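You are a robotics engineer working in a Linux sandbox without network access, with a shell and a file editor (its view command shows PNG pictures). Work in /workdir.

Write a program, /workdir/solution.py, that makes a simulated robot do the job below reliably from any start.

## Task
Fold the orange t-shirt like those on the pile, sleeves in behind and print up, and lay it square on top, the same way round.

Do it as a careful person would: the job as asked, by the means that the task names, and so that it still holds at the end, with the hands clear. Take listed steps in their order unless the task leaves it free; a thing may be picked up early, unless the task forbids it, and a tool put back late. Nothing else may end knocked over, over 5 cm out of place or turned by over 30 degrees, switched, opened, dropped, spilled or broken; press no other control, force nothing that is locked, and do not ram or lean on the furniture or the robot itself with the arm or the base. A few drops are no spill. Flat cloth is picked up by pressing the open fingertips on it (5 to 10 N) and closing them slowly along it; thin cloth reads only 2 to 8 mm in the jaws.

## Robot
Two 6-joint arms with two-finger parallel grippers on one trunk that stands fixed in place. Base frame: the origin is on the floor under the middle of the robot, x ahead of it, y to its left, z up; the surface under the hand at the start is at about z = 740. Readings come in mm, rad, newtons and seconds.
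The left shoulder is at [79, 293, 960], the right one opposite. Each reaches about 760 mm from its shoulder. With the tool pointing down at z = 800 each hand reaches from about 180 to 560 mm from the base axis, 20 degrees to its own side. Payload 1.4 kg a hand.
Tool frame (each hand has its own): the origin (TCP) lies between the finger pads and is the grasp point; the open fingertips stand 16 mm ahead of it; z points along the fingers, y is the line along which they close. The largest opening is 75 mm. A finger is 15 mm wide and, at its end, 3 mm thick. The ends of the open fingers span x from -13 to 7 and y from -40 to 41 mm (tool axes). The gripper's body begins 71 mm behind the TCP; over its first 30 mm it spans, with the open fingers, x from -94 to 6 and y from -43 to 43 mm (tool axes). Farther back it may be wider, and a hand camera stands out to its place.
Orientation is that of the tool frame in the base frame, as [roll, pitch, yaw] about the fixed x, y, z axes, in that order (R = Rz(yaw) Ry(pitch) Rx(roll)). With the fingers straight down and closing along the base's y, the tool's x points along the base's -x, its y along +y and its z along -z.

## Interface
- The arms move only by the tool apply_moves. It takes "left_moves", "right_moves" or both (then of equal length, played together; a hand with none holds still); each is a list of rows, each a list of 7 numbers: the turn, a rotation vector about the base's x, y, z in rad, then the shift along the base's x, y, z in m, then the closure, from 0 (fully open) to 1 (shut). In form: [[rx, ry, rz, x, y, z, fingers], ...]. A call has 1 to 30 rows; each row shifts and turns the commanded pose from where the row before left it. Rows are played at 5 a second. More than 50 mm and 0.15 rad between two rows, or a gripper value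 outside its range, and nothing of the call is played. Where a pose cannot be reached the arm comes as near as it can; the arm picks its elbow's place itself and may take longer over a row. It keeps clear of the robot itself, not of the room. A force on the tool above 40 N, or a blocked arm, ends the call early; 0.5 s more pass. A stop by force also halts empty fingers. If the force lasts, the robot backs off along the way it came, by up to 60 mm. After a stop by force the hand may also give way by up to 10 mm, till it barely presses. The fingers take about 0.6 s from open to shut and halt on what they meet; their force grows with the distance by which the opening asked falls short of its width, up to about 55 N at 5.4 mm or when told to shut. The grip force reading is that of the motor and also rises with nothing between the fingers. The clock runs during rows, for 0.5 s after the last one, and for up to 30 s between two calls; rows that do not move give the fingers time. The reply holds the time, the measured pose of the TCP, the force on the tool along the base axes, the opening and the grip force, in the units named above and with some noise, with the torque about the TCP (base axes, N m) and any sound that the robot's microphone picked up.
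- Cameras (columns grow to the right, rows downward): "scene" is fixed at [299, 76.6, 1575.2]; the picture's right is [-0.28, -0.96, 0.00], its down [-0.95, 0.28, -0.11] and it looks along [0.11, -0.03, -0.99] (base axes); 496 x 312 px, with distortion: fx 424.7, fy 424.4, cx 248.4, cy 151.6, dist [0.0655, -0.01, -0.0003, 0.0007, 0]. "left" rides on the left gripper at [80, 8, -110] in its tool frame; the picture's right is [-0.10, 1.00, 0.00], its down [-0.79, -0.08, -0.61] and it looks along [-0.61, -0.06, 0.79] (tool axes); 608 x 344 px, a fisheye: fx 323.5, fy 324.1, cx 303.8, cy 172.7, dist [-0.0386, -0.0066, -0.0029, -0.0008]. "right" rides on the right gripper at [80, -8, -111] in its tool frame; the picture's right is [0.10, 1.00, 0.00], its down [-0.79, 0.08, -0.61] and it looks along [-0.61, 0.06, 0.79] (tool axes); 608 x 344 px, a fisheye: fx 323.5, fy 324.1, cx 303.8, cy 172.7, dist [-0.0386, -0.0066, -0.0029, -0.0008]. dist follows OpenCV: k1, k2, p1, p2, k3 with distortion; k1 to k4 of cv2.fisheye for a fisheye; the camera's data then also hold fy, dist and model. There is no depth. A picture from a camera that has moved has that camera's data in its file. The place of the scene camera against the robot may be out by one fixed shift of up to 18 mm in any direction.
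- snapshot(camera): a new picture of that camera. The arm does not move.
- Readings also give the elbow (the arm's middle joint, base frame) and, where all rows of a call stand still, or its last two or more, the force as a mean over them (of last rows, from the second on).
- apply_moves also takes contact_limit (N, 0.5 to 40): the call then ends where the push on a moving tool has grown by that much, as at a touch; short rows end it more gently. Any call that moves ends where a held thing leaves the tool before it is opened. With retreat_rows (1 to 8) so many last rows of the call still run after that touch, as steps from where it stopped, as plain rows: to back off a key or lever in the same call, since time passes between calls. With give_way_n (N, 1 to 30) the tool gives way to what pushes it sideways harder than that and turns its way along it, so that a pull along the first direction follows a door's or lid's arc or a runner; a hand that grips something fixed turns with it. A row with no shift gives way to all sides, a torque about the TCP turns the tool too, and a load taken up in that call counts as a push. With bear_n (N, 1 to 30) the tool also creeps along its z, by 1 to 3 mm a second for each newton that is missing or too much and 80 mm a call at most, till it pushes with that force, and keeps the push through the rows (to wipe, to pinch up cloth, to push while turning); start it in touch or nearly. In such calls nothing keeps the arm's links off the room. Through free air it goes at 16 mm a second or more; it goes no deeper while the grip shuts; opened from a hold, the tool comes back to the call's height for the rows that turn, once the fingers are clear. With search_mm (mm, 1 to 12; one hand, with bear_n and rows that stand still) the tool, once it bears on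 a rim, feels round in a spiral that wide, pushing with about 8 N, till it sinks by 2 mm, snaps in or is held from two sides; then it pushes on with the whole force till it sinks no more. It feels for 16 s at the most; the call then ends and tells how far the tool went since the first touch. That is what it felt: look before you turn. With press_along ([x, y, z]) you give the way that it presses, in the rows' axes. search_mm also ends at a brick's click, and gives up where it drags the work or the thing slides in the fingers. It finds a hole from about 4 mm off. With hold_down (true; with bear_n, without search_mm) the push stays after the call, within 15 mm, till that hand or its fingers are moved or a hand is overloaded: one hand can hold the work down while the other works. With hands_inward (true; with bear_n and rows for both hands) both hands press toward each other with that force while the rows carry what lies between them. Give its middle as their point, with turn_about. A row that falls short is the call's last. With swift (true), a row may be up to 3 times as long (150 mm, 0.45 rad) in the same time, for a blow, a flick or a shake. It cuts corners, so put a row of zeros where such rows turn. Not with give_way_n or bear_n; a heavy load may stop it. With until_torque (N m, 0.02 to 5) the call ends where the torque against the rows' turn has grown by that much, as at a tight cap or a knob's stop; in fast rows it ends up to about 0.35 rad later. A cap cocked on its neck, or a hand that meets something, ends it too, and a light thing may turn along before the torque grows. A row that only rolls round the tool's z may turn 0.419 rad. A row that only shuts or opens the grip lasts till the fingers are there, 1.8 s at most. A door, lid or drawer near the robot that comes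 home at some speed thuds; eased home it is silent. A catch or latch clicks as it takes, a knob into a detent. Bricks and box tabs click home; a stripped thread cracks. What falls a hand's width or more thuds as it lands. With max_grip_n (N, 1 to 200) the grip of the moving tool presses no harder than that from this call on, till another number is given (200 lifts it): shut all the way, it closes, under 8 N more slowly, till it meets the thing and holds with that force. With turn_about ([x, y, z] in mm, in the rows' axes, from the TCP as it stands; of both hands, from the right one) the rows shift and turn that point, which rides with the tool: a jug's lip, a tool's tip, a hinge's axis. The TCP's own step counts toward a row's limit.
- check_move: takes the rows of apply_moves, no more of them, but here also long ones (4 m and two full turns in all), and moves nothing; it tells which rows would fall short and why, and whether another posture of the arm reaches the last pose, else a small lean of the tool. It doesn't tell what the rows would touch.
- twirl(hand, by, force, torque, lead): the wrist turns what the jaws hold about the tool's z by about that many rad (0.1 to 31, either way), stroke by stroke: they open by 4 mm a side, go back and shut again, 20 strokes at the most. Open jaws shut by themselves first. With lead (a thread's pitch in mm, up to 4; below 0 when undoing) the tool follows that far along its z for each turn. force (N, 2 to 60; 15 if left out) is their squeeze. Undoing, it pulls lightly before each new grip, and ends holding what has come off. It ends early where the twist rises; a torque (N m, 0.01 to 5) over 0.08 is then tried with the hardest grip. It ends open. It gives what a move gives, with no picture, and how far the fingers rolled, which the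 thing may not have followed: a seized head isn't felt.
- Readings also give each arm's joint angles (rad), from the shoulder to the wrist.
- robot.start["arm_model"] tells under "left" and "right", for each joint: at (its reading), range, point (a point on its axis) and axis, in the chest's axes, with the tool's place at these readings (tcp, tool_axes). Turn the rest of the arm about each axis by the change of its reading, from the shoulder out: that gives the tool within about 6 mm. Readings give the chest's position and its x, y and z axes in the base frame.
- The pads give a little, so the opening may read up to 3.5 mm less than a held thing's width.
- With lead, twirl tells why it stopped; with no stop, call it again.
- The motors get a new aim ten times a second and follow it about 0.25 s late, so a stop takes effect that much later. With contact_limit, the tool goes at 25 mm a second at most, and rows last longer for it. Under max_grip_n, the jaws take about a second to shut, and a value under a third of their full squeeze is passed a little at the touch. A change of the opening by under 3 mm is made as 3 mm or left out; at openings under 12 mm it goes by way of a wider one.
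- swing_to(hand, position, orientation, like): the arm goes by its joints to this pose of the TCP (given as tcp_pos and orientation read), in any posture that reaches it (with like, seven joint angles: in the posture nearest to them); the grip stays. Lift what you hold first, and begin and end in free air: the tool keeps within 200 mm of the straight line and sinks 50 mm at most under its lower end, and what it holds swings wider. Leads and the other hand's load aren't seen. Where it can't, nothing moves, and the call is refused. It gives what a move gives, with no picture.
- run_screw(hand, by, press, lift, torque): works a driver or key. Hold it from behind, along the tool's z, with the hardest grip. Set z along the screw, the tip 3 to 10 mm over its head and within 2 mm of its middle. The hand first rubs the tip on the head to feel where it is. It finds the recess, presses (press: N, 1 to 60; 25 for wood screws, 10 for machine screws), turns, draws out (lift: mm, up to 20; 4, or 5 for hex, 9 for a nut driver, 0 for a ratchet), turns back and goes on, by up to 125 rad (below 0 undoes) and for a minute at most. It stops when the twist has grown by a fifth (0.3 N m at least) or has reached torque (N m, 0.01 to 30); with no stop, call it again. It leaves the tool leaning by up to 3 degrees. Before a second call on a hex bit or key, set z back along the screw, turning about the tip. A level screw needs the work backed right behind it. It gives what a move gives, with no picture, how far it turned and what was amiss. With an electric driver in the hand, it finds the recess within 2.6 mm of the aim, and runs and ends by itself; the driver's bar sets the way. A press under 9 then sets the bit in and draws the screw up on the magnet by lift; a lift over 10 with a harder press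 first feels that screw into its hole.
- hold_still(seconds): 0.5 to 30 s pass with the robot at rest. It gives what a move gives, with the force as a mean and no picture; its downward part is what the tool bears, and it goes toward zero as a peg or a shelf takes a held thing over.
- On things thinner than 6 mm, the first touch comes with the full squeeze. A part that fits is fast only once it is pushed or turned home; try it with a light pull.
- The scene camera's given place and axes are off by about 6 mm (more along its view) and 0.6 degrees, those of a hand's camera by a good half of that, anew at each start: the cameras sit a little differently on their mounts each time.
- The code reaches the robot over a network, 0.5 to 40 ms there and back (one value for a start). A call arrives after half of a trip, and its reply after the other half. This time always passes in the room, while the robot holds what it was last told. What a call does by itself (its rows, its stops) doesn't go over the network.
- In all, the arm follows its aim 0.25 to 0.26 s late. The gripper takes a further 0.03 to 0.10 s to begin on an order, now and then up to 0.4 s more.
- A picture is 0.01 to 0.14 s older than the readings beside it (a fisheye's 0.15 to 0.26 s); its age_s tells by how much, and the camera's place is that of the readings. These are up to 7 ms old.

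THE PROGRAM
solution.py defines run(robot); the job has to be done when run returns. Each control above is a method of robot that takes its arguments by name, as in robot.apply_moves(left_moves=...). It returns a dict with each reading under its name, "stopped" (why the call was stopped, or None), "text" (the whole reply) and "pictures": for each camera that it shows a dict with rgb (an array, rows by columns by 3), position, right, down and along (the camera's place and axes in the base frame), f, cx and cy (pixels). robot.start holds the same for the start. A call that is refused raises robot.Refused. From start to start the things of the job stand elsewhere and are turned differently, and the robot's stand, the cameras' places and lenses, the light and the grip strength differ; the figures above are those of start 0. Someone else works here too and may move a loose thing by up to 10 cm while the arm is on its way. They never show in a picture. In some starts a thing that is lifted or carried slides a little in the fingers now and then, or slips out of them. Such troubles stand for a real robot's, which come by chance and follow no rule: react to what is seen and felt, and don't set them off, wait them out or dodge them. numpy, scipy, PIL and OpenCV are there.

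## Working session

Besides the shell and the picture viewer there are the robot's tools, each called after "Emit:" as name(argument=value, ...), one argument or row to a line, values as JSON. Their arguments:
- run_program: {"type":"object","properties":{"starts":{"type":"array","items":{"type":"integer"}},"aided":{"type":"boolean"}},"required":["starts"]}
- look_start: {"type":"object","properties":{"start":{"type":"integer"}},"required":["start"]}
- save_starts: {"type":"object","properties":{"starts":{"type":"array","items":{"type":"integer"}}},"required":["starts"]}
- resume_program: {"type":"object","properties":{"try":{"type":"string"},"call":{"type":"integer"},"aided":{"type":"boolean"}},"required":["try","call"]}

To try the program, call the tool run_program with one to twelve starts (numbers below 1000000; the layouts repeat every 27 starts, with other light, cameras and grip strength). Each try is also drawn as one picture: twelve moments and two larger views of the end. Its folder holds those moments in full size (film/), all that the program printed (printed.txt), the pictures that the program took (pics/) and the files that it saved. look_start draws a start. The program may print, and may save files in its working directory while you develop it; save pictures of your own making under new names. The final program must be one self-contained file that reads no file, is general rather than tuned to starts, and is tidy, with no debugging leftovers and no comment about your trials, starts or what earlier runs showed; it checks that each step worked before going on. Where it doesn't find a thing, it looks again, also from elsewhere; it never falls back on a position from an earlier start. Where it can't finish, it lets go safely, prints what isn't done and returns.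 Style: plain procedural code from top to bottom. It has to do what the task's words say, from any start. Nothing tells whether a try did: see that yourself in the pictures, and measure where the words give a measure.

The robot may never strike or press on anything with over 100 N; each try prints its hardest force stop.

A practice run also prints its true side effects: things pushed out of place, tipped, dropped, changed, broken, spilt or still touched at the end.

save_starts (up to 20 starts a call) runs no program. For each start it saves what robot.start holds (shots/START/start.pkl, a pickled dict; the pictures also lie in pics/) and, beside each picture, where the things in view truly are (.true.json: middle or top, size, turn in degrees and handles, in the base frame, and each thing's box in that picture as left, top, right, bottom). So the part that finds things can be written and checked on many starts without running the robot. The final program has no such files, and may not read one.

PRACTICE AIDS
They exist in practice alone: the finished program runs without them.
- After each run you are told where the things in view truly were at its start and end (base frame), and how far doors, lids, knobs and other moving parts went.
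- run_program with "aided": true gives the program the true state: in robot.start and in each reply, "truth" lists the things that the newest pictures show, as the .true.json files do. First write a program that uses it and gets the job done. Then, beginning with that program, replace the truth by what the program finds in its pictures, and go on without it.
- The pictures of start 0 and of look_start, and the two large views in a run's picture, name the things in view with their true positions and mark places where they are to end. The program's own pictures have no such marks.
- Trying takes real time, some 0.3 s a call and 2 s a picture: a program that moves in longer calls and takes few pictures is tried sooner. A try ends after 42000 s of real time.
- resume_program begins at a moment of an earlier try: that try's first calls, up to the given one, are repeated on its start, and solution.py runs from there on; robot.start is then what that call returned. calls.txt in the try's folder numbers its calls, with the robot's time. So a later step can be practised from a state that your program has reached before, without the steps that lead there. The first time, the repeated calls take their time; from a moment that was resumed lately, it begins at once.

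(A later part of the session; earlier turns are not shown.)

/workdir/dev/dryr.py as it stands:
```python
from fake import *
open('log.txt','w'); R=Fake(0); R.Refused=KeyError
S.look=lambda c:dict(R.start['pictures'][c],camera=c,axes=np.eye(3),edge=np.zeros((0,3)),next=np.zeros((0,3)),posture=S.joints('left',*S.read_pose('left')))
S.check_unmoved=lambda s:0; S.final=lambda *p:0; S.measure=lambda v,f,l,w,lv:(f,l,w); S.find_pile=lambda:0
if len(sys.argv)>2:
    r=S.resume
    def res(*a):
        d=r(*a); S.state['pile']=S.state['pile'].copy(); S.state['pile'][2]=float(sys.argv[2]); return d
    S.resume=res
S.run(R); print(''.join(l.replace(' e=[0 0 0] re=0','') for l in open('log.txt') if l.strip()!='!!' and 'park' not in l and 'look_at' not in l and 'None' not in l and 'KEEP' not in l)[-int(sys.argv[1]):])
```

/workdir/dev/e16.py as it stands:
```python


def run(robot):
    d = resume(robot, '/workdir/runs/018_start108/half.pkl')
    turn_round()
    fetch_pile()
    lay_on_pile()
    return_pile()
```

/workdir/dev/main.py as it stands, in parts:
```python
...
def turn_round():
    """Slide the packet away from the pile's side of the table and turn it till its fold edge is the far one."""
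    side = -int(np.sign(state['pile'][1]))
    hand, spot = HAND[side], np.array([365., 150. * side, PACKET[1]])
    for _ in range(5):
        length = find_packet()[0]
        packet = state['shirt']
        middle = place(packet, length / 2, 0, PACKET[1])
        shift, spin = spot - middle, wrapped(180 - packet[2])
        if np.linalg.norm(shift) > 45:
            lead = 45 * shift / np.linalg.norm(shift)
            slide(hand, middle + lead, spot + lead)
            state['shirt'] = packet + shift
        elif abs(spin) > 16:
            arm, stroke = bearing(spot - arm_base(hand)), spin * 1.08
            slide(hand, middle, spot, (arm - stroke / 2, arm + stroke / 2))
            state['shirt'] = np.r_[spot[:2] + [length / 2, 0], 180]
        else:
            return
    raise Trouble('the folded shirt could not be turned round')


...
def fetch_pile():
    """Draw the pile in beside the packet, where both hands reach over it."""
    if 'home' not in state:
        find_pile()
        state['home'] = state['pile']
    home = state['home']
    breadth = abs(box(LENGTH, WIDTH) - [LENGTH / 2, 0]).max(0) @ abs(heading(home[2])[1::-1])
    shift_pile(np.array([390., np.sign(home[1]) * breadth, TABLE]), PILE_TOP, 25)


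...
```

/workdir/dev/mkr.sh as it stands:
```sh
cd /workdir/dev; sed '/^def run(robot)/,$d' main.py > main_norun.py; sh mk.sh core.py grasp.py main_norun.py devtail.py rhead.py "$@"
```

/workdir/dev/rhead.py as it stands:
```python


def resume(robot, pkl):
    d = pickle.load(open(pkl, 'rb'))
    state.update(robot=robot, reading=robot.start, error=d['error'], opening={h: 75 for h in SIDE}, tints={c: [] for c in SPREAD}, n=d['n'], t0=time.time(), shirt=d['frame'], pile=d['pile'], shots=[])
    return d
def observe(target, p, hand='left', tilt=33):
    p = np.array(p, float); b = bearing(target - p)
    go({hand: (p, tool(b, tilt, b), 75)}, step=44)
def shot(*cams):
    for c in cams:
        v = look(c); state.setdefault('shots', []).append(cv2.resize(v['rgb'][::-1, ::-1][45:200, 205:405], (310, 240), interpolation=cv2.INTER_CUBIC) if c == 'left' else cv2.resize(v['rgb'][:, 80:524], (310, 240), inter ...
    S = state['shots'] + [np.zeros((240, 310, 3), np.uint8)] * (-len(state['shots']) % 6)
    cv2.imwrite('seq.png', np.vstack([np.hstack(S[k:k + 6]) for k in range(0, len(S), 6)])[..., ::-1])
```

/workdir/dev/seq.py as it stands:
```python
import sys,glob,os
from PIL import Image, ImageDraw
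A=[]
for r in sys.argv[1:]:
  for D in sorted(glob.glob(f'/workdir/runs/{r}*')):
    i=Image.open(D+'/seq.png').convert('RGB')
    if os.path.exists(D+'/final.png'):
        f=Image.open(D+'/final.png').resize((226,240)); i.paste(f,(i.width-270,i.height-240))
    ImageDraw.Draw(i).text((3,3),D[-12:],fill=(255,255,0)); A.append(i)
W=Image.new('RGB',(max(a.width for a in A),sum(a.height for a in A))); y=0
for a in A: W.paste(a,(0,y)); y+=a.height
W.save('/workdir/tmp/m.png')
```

```bash
cd /workdir/dev; sed -i 's/np.array(\[365., 150. \* side/np.array([350., 130. * side/; s/np.sign(home\[1\]) \* breadth, TABLE/np.sign(home[1]) * (breadth + 10), TABLE/' main.py; sed -i "s/\[::-1, ::-1\]\[45:200, 205:405\], (310, 240), interpolation=cv2.INTER_CUBIC) if c == 'left' else/[:, 80:524], (310, 240), interpolation=cv2.INTER_AREA) if c == 'left' else/; s/v\['rgb'\]\[:, 46:450\]/v['rgb'][10:250, 130:440]/" rhead.py; sh mkr.sh e16.py; python3 dryr.py 4500 | grep scoop
```

```text
 c137 scoop t=68/1 |l [462 188 833] tilt=35 op=40 |r [462  72 833] tilt=37 op=40
 c138 scoop t=69/1 |l [462 188 798] tilt=35 op=40 |r [462  72 798] tilt=36 op=40
 c139 scoop t=69/1 |l [462 188 782] tilt=35 op=40 |r [462  72 782] tilt=36 op=40
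 c140 scoop t=70/1 |l [462 188 752] tilt=35 op=40 |r [462  72 752] tilt=36 op=40
 c141 scoop t=72/1 |l [462 188 746] e=[ 0  0 -6] re=0 tilt=35 op=40 |r [462  72 739] e=[  0   0 -13] re=0 tilt=36 op=40
 c142 scoop t=73/1 |l [438 188 746] tilt=35 op=3 |r [438  72 739] tilt=36 op=3
 c143 scoop t=74/1 |l [438 188 772] tilt=35 op=3 |r [438  72 765] tilt=36 op=3
```

Emit:
resume_program(
  try="018_start108",
  call=100,
  aided=true,
)

```text
start 108: the program crashed; ended at 294 s after 144 calls; force stops 0; side effects: stall pile was pushed out of place; picture: runs/024_start108/film.png
truly, at the start (base frame, mm): orange t-shirt middle [529.0, -1.0, 742.0], its own corners (two of the hem, then the upper outer ends) [[313.0, -188.0, 742.0], [284.0, 144.0, 742.0], [621.0, 260.0, 743.0], [666.0, -243.0, 743.0]], the middle of its top edge [731.0, 17.0, 742.0], 100% lying open; folded orange t-shirt middle [452.0, -438.0, 771.0], turned -90.0 degrees; folded orange t-shirt middle [462.0, -435.0, 750.0], turned -93.0 degrees
truly, at the end (base frame, mm): orange t-shirt middle [432.0, -264.0, 770.0], its own corners (two of the hem, then the upper outer ends) [[401.0, -127.0, 791.0], [495.0, -237.0, 758.0], [503.0, -239.0, 761.0], [490.0, -213.0, 765.0]], the middle of its top edge [524.0, -221.0, 761.0], 26% lying open; folded orange t-shirt middle [393.0, -132.0, 771.0], turned -43.0 degrees; folded orange t-shirt middle [394.0, -125.0, 750.0], turned -46.0 degrees
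Traceback (most recent call last):
  File "solution.py", line 894, in run
    return_pile()
    ~~~~~~~~~~~^^
  File "solution.py", line 839, in return_pile
    shift_pile(place(state['home'], LENGTH / 2, 0), PILE_TOP + 22, 15)
    ~~~~~~~~~~^^^^^^^^^^^^^^^^^^^^^^^^^^^^^^^^^^^^^^^^^^^^^^^^^^^^^^^^
  File "solution.py", line 791, in shift_pile
    find_pile()
    ~~~~~~~~~^^
  File "solution.py", line 656, in find_pile
    raise Trouble('the pile was not found')
<run_path>.Trouble: the pile was not found
```

```bash
cd /workdir/dev; python3 seq.py 024; cat ../runs/024_start108/log.txt | cut -c1-170 | grep -v 'look_at\|park\|^{' | head -90; python3 - <<'E'
from PIL import Image
D='/workdir/runs/024_start108/'
a=Image.open('/workdir/tmp/m.png'); W=Image.new('RGB',(a.width,a.height+340)); W.paste(a,(0,0)); x=0
for n in ('packet','turned','laid'):
    i=Image.open(D+n+'.png'); i=i.crop((0,0,min(400,i.width),i.height)); i=i.resize((i.width*340//i.height,340)); W.paste(i,(x,a.height)); x+=i.width
W.save('/workdir/tmp/m.png')
E
```

```text
MEASURE [437.7  -9.8   7. ] 214 184
KEEP half call 105
 c106 slide t=122/15 |l [503  29 835] e=[-3  1  2] re=2 tilt=14 op=74.9
 c107 slide t=123/21 |l [507  28 773] e=[0 0 4] re=0 tilt=12 op=74.9
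 c108 slide t=125/40 |l [509  26 760] e=[  3  -2 -12] re=0 tilt=12 op=74.9
 c109 slide t=127/70 |l [447  69 751] e=[ 24 -13 -10] re=5 tilt=5 op=74.9
 c110 slide t=130/113 |l [347 135 750] e=[11 -3 -1] re=2 tilt=2 op=74.9
 c111 slide t=131/132 |l [315 157 750] e=[0 4 0] re=1 tilt=1 op=74.9
 c112 slide t=132/146 |l [316 157 754] e=[-34  12  -8] re=6 tilt=7 op=74.9
 c113 slide t=133/160 |l [307 162 833] e=[ -9   5 -11] re=2 tilt=9 op=74.9
MEASURE [252.8 113.7  10.5] 219 185
KEEP half call 118
 c119 slide t=145/179 |l [358 139 834] e=[-2  6  1] re=2 tilt=0 op=74.9
 c120 slide t=146/183 |l [367 129 771] e=[ 7 -5  2] re=1 tilt=1 op=74.9
 c121 slide t=147/205 |l [367 128 755] e=[  0  -1 -16] re=0 tilt=1 op=74.9
 c122 slide t=150/253 |l [356 133 750] e=[-6  6 -4] re=2 tilt=1 op=74.9
 c123 slide t=153/301 |l [365 115 750] e=[  7 -10   0] re=2 tilt=2 op=74.9
 c124 slide t=155/318 |l [364 119 750] e=[ 7 -6  0] re=2 tilt=2 op=74.9
 c125 slide t=156/330 |l [362 118 754] e=[-11   9  -8] re=2 tilt=1 op=74.9
 c126 slide t=157/340 |l [357 120 833] e=[ -5   1 -11] re=2 tilt=2 op=74.9
MEASURE [489.7 111.2 179.3] 225 177
KEEP turned call 131
pile [ 344.9 -438.     0.4] 0.8409090909090909
pile [ 342.6 -437.9   -0.1] 0.84
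pile [ 346.1 -439.3    0.1] 0.8840579710144928
 c145 slide t=173/361 |r [ 456 -442  853] e=[-4 -3  1] re=1 tilt=1 op=74.9
 c146 slide t=174/362 |r [ 465 -440  792] e=[ 5 -1  4] re=0 tilt=0 op=74.9
 c147 slide t=176/365 |r [ 466 -441  777] e=[  1   0 -15] re=0 tilt=0 op=74.9
 c148 slide t=179/371 |r [ 448 -304  774] e=[ 13 -12  -2] re=3 tilt=3 op=74.6
 c149 slide t=182/377 |r [ 395 -142  773] e=[-9  1 -1] re=2 tilt=2 op=74.6
 c150 slide t=183/380 |r [ 389 -110  773] e=[-6 -4  0] re=2 tilt=1 op=74.6
 c151 slide t=184/382 |r [ 390 -112  775] e=[  3  12 -10] re=1 tilt=1 op=74.9
 c152 slide t=185/384 |r [ 384 -112  853] e=[ -6   0 -12] re=1 tilt=2 op=74.9
pile [ 313.4 -207.1   47.7] 0.911504424778761
MEASURE [488.3 111.9 179.8] 223 177
KEEP turned call 164
 c165 scoop t=205/408 |l [492 175 837] e=[6 5 4] re=1 tilt=35 op=40.3 |r [490  51 835] e=[ 4 -3  2] re=1 tilt=41 op=40.1
 c166 scoop t=206/409 |l [489 171 801] e=[2 1 3] re=1 tilt=35 op=40.3 |r [485  54 796] e=[-1  0 -2] re=0 tilt=40 op=40.1
 c167 scoop t=206/411 |l [487 169 782] e=[ 0 -1  0] re=0 tilt=35 op=40.3 |r [489  56 790] e=[3 2 8] re=1 tilt=41 op=40.1
   offset left -6.125950512800323
   offset right -5.10601830983382
 c171 scoop t=207/420 |l [482 169 752] e=[ 2 -1  0] re=0 tilt=35 op=40.6 |r [480  54 753] e=[0 0 1] re=1 tilt=41 op=40.1
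 c172 scoop t=209/440 |l [482 169 751] e=[ 0  0 -1] re=0 tilt=35 op=40.6 |r [481  56 747] e=[ 0  2 -6] re=1 tilt=41 op=40.1
 c173 scoop t=211/476 |l [474 163 754] e=[16 -6  2] re=4 tilt=37 op=6.0 |r [472  65 749] e=[15  9  2] re=4 tilt=43 op=3.8
   held left 8 6.0
   held right 11 3.8
 c176 scoop t=212/505 |l [465 165 760] e=[-10   2 -20] re=2 tilt=37 op=3.6 |r [461  60 752] e=[-11  -5 -23] re=3 tilt=42 op=3.8
 c177 lay_on_pile t=214/533 |l [ 366  164 1005] e=[-11   3 -10] re=3 tilt=31 op=3.6 |r [ 365   58 1002] e=[-12  -5 -13] re=4 tilt=31 op=3.8
 c179 lay_on_pile t=218/575 |l [ 443   10 1023] e=[-1  0  8] re=1 tilt=33 op=3.6 |r [ 514  -55 1027] e=[-3  1 12] re=1 tilt=38 op=3.4
 c182 lay_on_pile t=220/595 |l [411 -29 959] e=[ 2  0 -6] re=1 tilt=32 op=3.6 |r [485 -94 959] e=[ 4  2 -5] re=0 tilt=31 op=3.4
 c185 lay_on_pile t=221/616 |l [360 -83 910] e=[ 0 -1 14] re=1 tilt=34 op=3.6 |r [ 434 -148  898] e=[0 0 1] re=1 tilt=31 op=3.1
 c188 lay_down t=223/636 |l [ 325 -123  843] e=[ 0 -1 -3] re=0 tilt=33 op=3.6 |r [ 399 -188  848] e=[2 0 2] re=0 tilt=33 op=3.1
 c189 lay_down t=224/649 |l [ 304 -143  812] e=[3 5 0] re=1 tilt=33 op=3.6 |r [ 374 -213  810] e=[ 0  1 -2] re=0 tilt=33 op=3.1
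 c192 lay_down t=225/672 |l [ 278 -174  810] e=[ 0  0 -2] re=1 tilt=33 op=27.6 |r [ 347 -242  812] e=[-2 -2  0] re=1 tilt=33 op=28.3
 c193 lay_down t=226/682 |l [ 278 -169  874] e=[ -3   1 -13] re=2 tilt=31 op=27.6 |r [ 350 -241  883] e=[-3 -5 -4] re=1 tilt=33 op=28.3
PILE now in seen frame [-1.  4.] 0.3 771.0
RESULT corners [[10, 74], [1, -79], [208, -113], [225, 90]] own [[173, 95], [148, -95], [188, -34], [193, -5]] neck [236. -21.] top 825.0
 c201 slide t=241/700 |r [ 387 -121  875] e=[-3  2  1] re=1 tilt=1 op=74.9
 c202 slide t=242/701 |r [ 396 -118  814] e=[5 4 4] re=1 tilt=1 op=74.9
 c203 slide t=243/713 |r [ 396 -119  797] e=[  1  -1 -18] re=0 tilt=1 op=74.9
 c204 slide t=246/759 |r [ 425 -243  781] e=[ -3  16 -16] re=4 tilt=4 op=74.9
 c205 slide t=250/807 |r [ 458 -417  745] e=[  0 -16 -35] re=3 tilt=3 op=74.9
 c206 slide t=250/815 |r [ 466 -438  741] e=[ 0 -2 -4] re=1 tilt=1 op=74.9
 c207 slide t=251/816 |r [ 460 -439  743] e=[ -2   1 -10] re=1 tilt=1 op=74.9
 c208 slide t=252/818 |r [ 457 -439  830] e=[-3  0 -2] re=1 tilt=2 op=74.9
```

View /workdir/tmp/m.png

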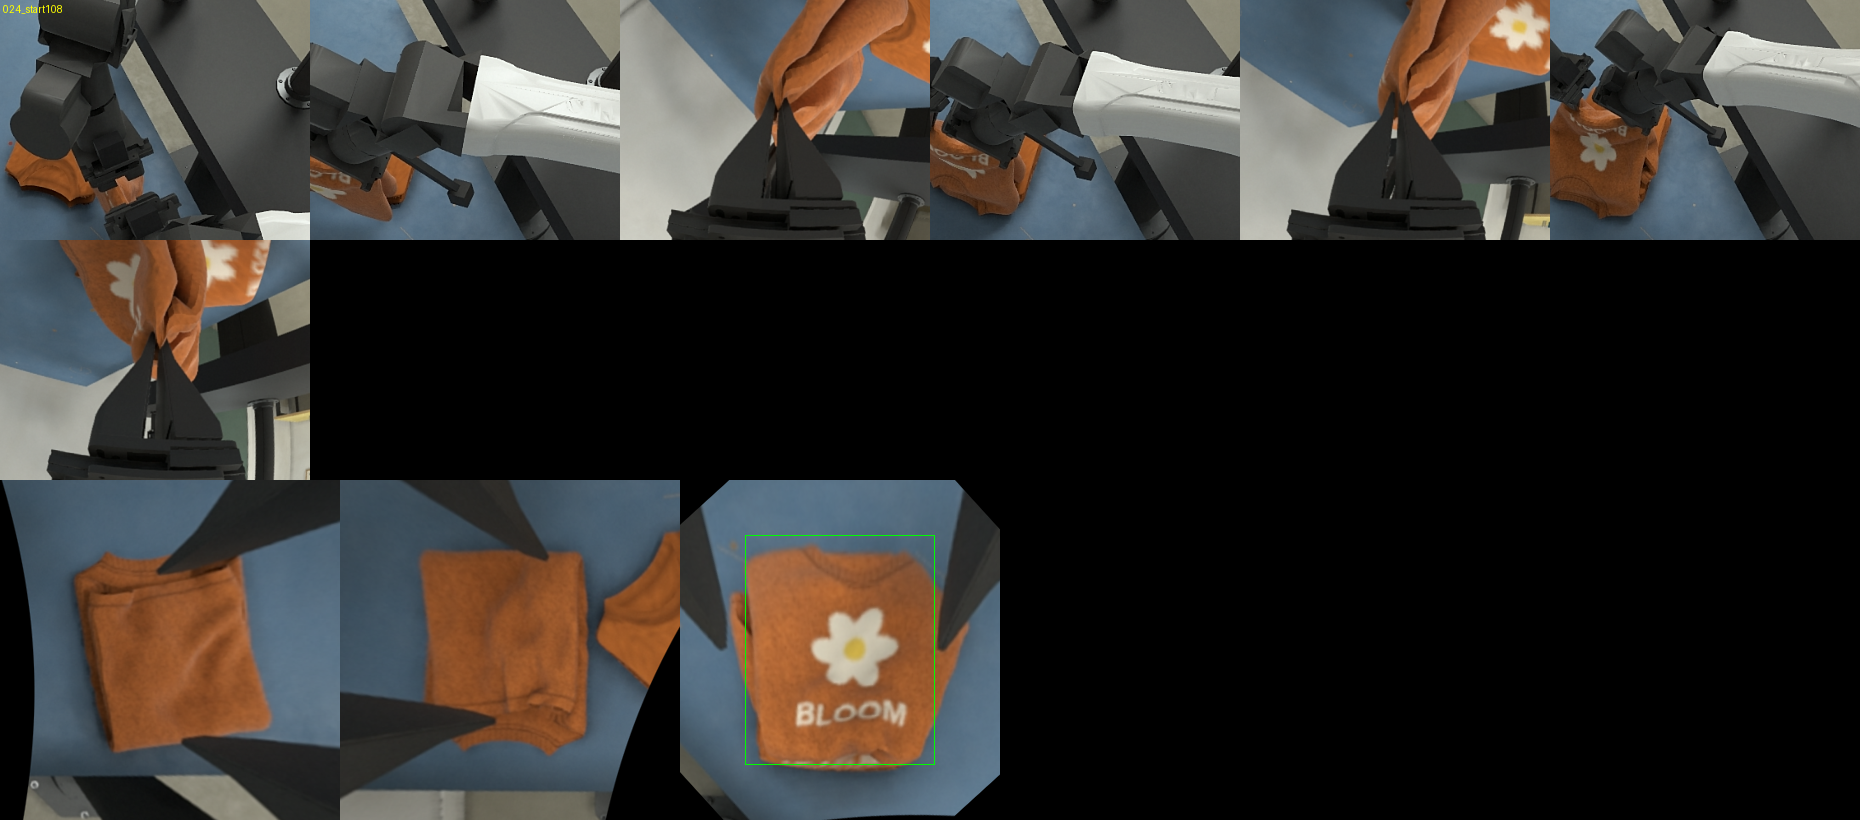

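```bash
cd /workdir/dev; cat strips.py tr.py; python3 tr.py 018 108 109 111 112 114 115 116 117 118 119 120 121; python3 strips.py 018 108 109 111 112 114 115 116 117 118 119 120 121
```

```text
exec(open('offl.py').read())
run=sys.argv[1]; T=[]
for st in sys.argv[2:]:
    d=kept(run,st,'sides'); v=load(run,st,d['n']); f=d['frame']; c=place(f,220,0)[:2]
    t=top_view(v,c-300,(600,600),1,748); t=cv2.warpAffine(t,cv2.getRotationMatrix2D((300,300),-f[2],1),(600,600))
    for x in (-95,95): cv2.line(t,(300+x,60),(300+x,540),(0,255,0),1)
    t=np.ascontiguousarray(t[50:560,160:440][::-1,::-1,::-1]); cv2.putText(t,st,(3,15),0,.5,(0,255,255)); T.append(t)
    P,N=seen_edges([v],f,STRIP); print(st,[(int(np.median(P[(abs(P[:,0]-u)<20)&(N[:,1]>.7),1])),int(np.median(P[(abs(P[:,0]-u)<20)&(N[:,1]<-.7),1]))) for u in (25,120,220,320,385)])
cv2.imwrite('/workdir/tmp/m.png',np.hstack(T))
exec(open('offl.py').read())
import ast
run=sys.argv[1]
for st in sys.argv[2:]:
    T=[ast.literal_eval(l) for l in open(f'/workdir/runs/{run}_start{st}/log.txt') if l.startswith("{'name'")]
    o=''
    for t in T[1:4]:
        C=np.array(t['own_corners']); n=np.array(t['neck']); K=np.array(t['corners'])[:,:2]; f=np.r_[n[:2],bearing(n[:2]-K.mean(0))]
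        o+=' | '+str(np.c_[within(f,C[:2]),C[:2,2]-740].round().astype(int).tolist()).replace(' ','')+' top %d'%(t['top_z']-740)
    print(st,o)
print(T[3])
108  | [[-427,-73,8],[-420,75,6]] top 33 | [[-30,-60,23],[-41,66,27]] top 36 | [[-77,76,11],[-92,-35,14]] top 41
109  | [[-426,-91,7],[-424,82,7]] top 28 | [[-26,-71,28],[-41,69,20]] top 40 | [[-66,108,14],[-92,-95,16]] top 36
111  | [[-424,-89,8],[-426,70,7]] top 30 | [[-41,-73,25],[-57,57,26]] top 38 | [[-95,97,19],[-90,-102,17]] top 41
112  | [[-425,-85,8],[-426,82,6]] top 28 | [[-35,-74,28],[-34,73,24]] top 35 | [[-106,69,18],[-82,-84,6]] top 43
114  | [[-422,-72,7],[-419,80,8]] top 28 | [[-45,-60,19],[-44,75,25]] top 38 | [[-78,50,18],[-102,-109,20]] top 39
115  | [[-425,-84,7],[-422,84,8]] top 38 | [[-32,-56,23],[-54,76,20]] top 39 | [[-76,104,22],[-90,-90,17]] top 44
116  | [[-428,-69,7],[-412,85,14]] top 27 | [[-31,-60,22],[-60,71,21]] top 41 | [[-77,104,25],[-93,-83,9]] top 40
117  | [[-425,-78,7],[-422,88,8]] top 33 | [[-39,-70,26],[-36,68,22]] top 39 | [[-98,76,11],[-79,-103,24]] top 44
118  | [[-420,-80,6],[-428,71,8]] top 38 | [[-31,-72,23],[-18,64,19]] top 37 | [[-100,87,16],[-87,-73,5]] top 40
119  | [[-427,-80,7],[-420,86,6]] top 26 | [[-14,-65,29],[-43,68,25]] top 42 | [[-47,123,18],[-95,-107,11]] top 41
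120  | [[-419,-79,7],[-422,76,6]] top 34 | [[-39,-66,23],[-55,63,21]] top 38 | [[-80,97,28],[-83,-67,11]] top 39
121  | [[-426,-85,7],[-423,73,7]] top 31 | [[-37,-68,25],[-49,70,24]] top 37 | [[-88,116,14],[-75,-98,16]] top 42
{'name': 'orange t-shirt', 'centre': [444.0, -40.0, 753.0], 'corners': [[299.0, -95.0, 749.0], [501.0, -152.0, 770.0], [572.0, 3.0, 760.0], [369.0, 91.0, 741.0]], 'top_z': 782.0, 'own_corners': [[358.0, -130.0, 754.0], [436.0, 69.0, 756.0], [405.0, -34.0, 747.0], [381.0, -8.0, 742.0]], 'lies_open': 0.34, 'neck': [327.0, 12.0, 742.0]}
numpy/_core/fromnumeric.py:3860: RuntimeWarning: Mean of empty slice.
  return _methods._mean(a, axis=axis, dtype=dtype,
numpy/_core/_methods.py:144: RuntimeWarning: invalid value encountered in scalar divide
  ret = ret.dtype.type(ret / rcount)
Traceback (most recent call last):
  File "/workdir/dev/strips.py", line 8, in <module>
    P,N=seen_edges([v],f,STRIP); print(st,[(int(np.median(P[(abs(P[:,0]-u)<20)&(N[:,1]>.7),1])),int(np.median(P[(abs(P[:,0]-u)<20)&(N[:,1]<-.7),1]))) for u in (25,120,220,320,385)])
                                            ~~~^^^^^^^^^^^^^^^^^^^^^^^^^^^^^^^^^^^^^^^^^^^^^^^^
ValueError: cannot convert float NaN to integer
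```

View /workdir/tmp/m.png

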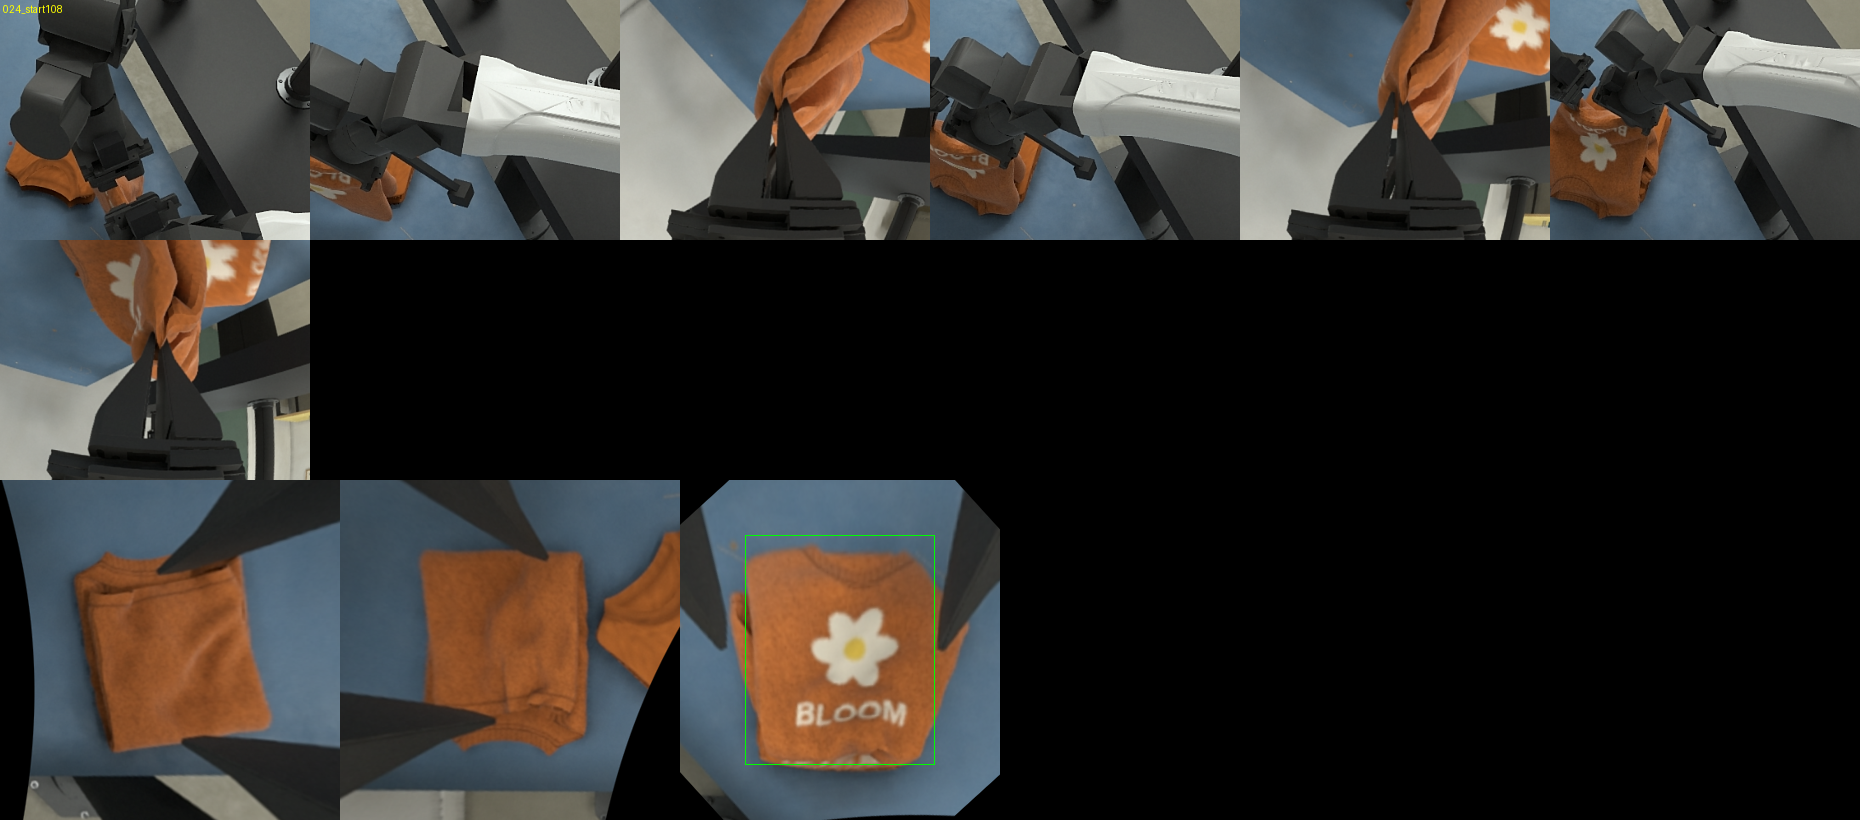

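```bash
cd /workdir/dev; sed -i '/P,N=seen_edges/d' strips.py; python3 strips.py 018 108 109 111 112 114 115
```

```text
(no output)
```

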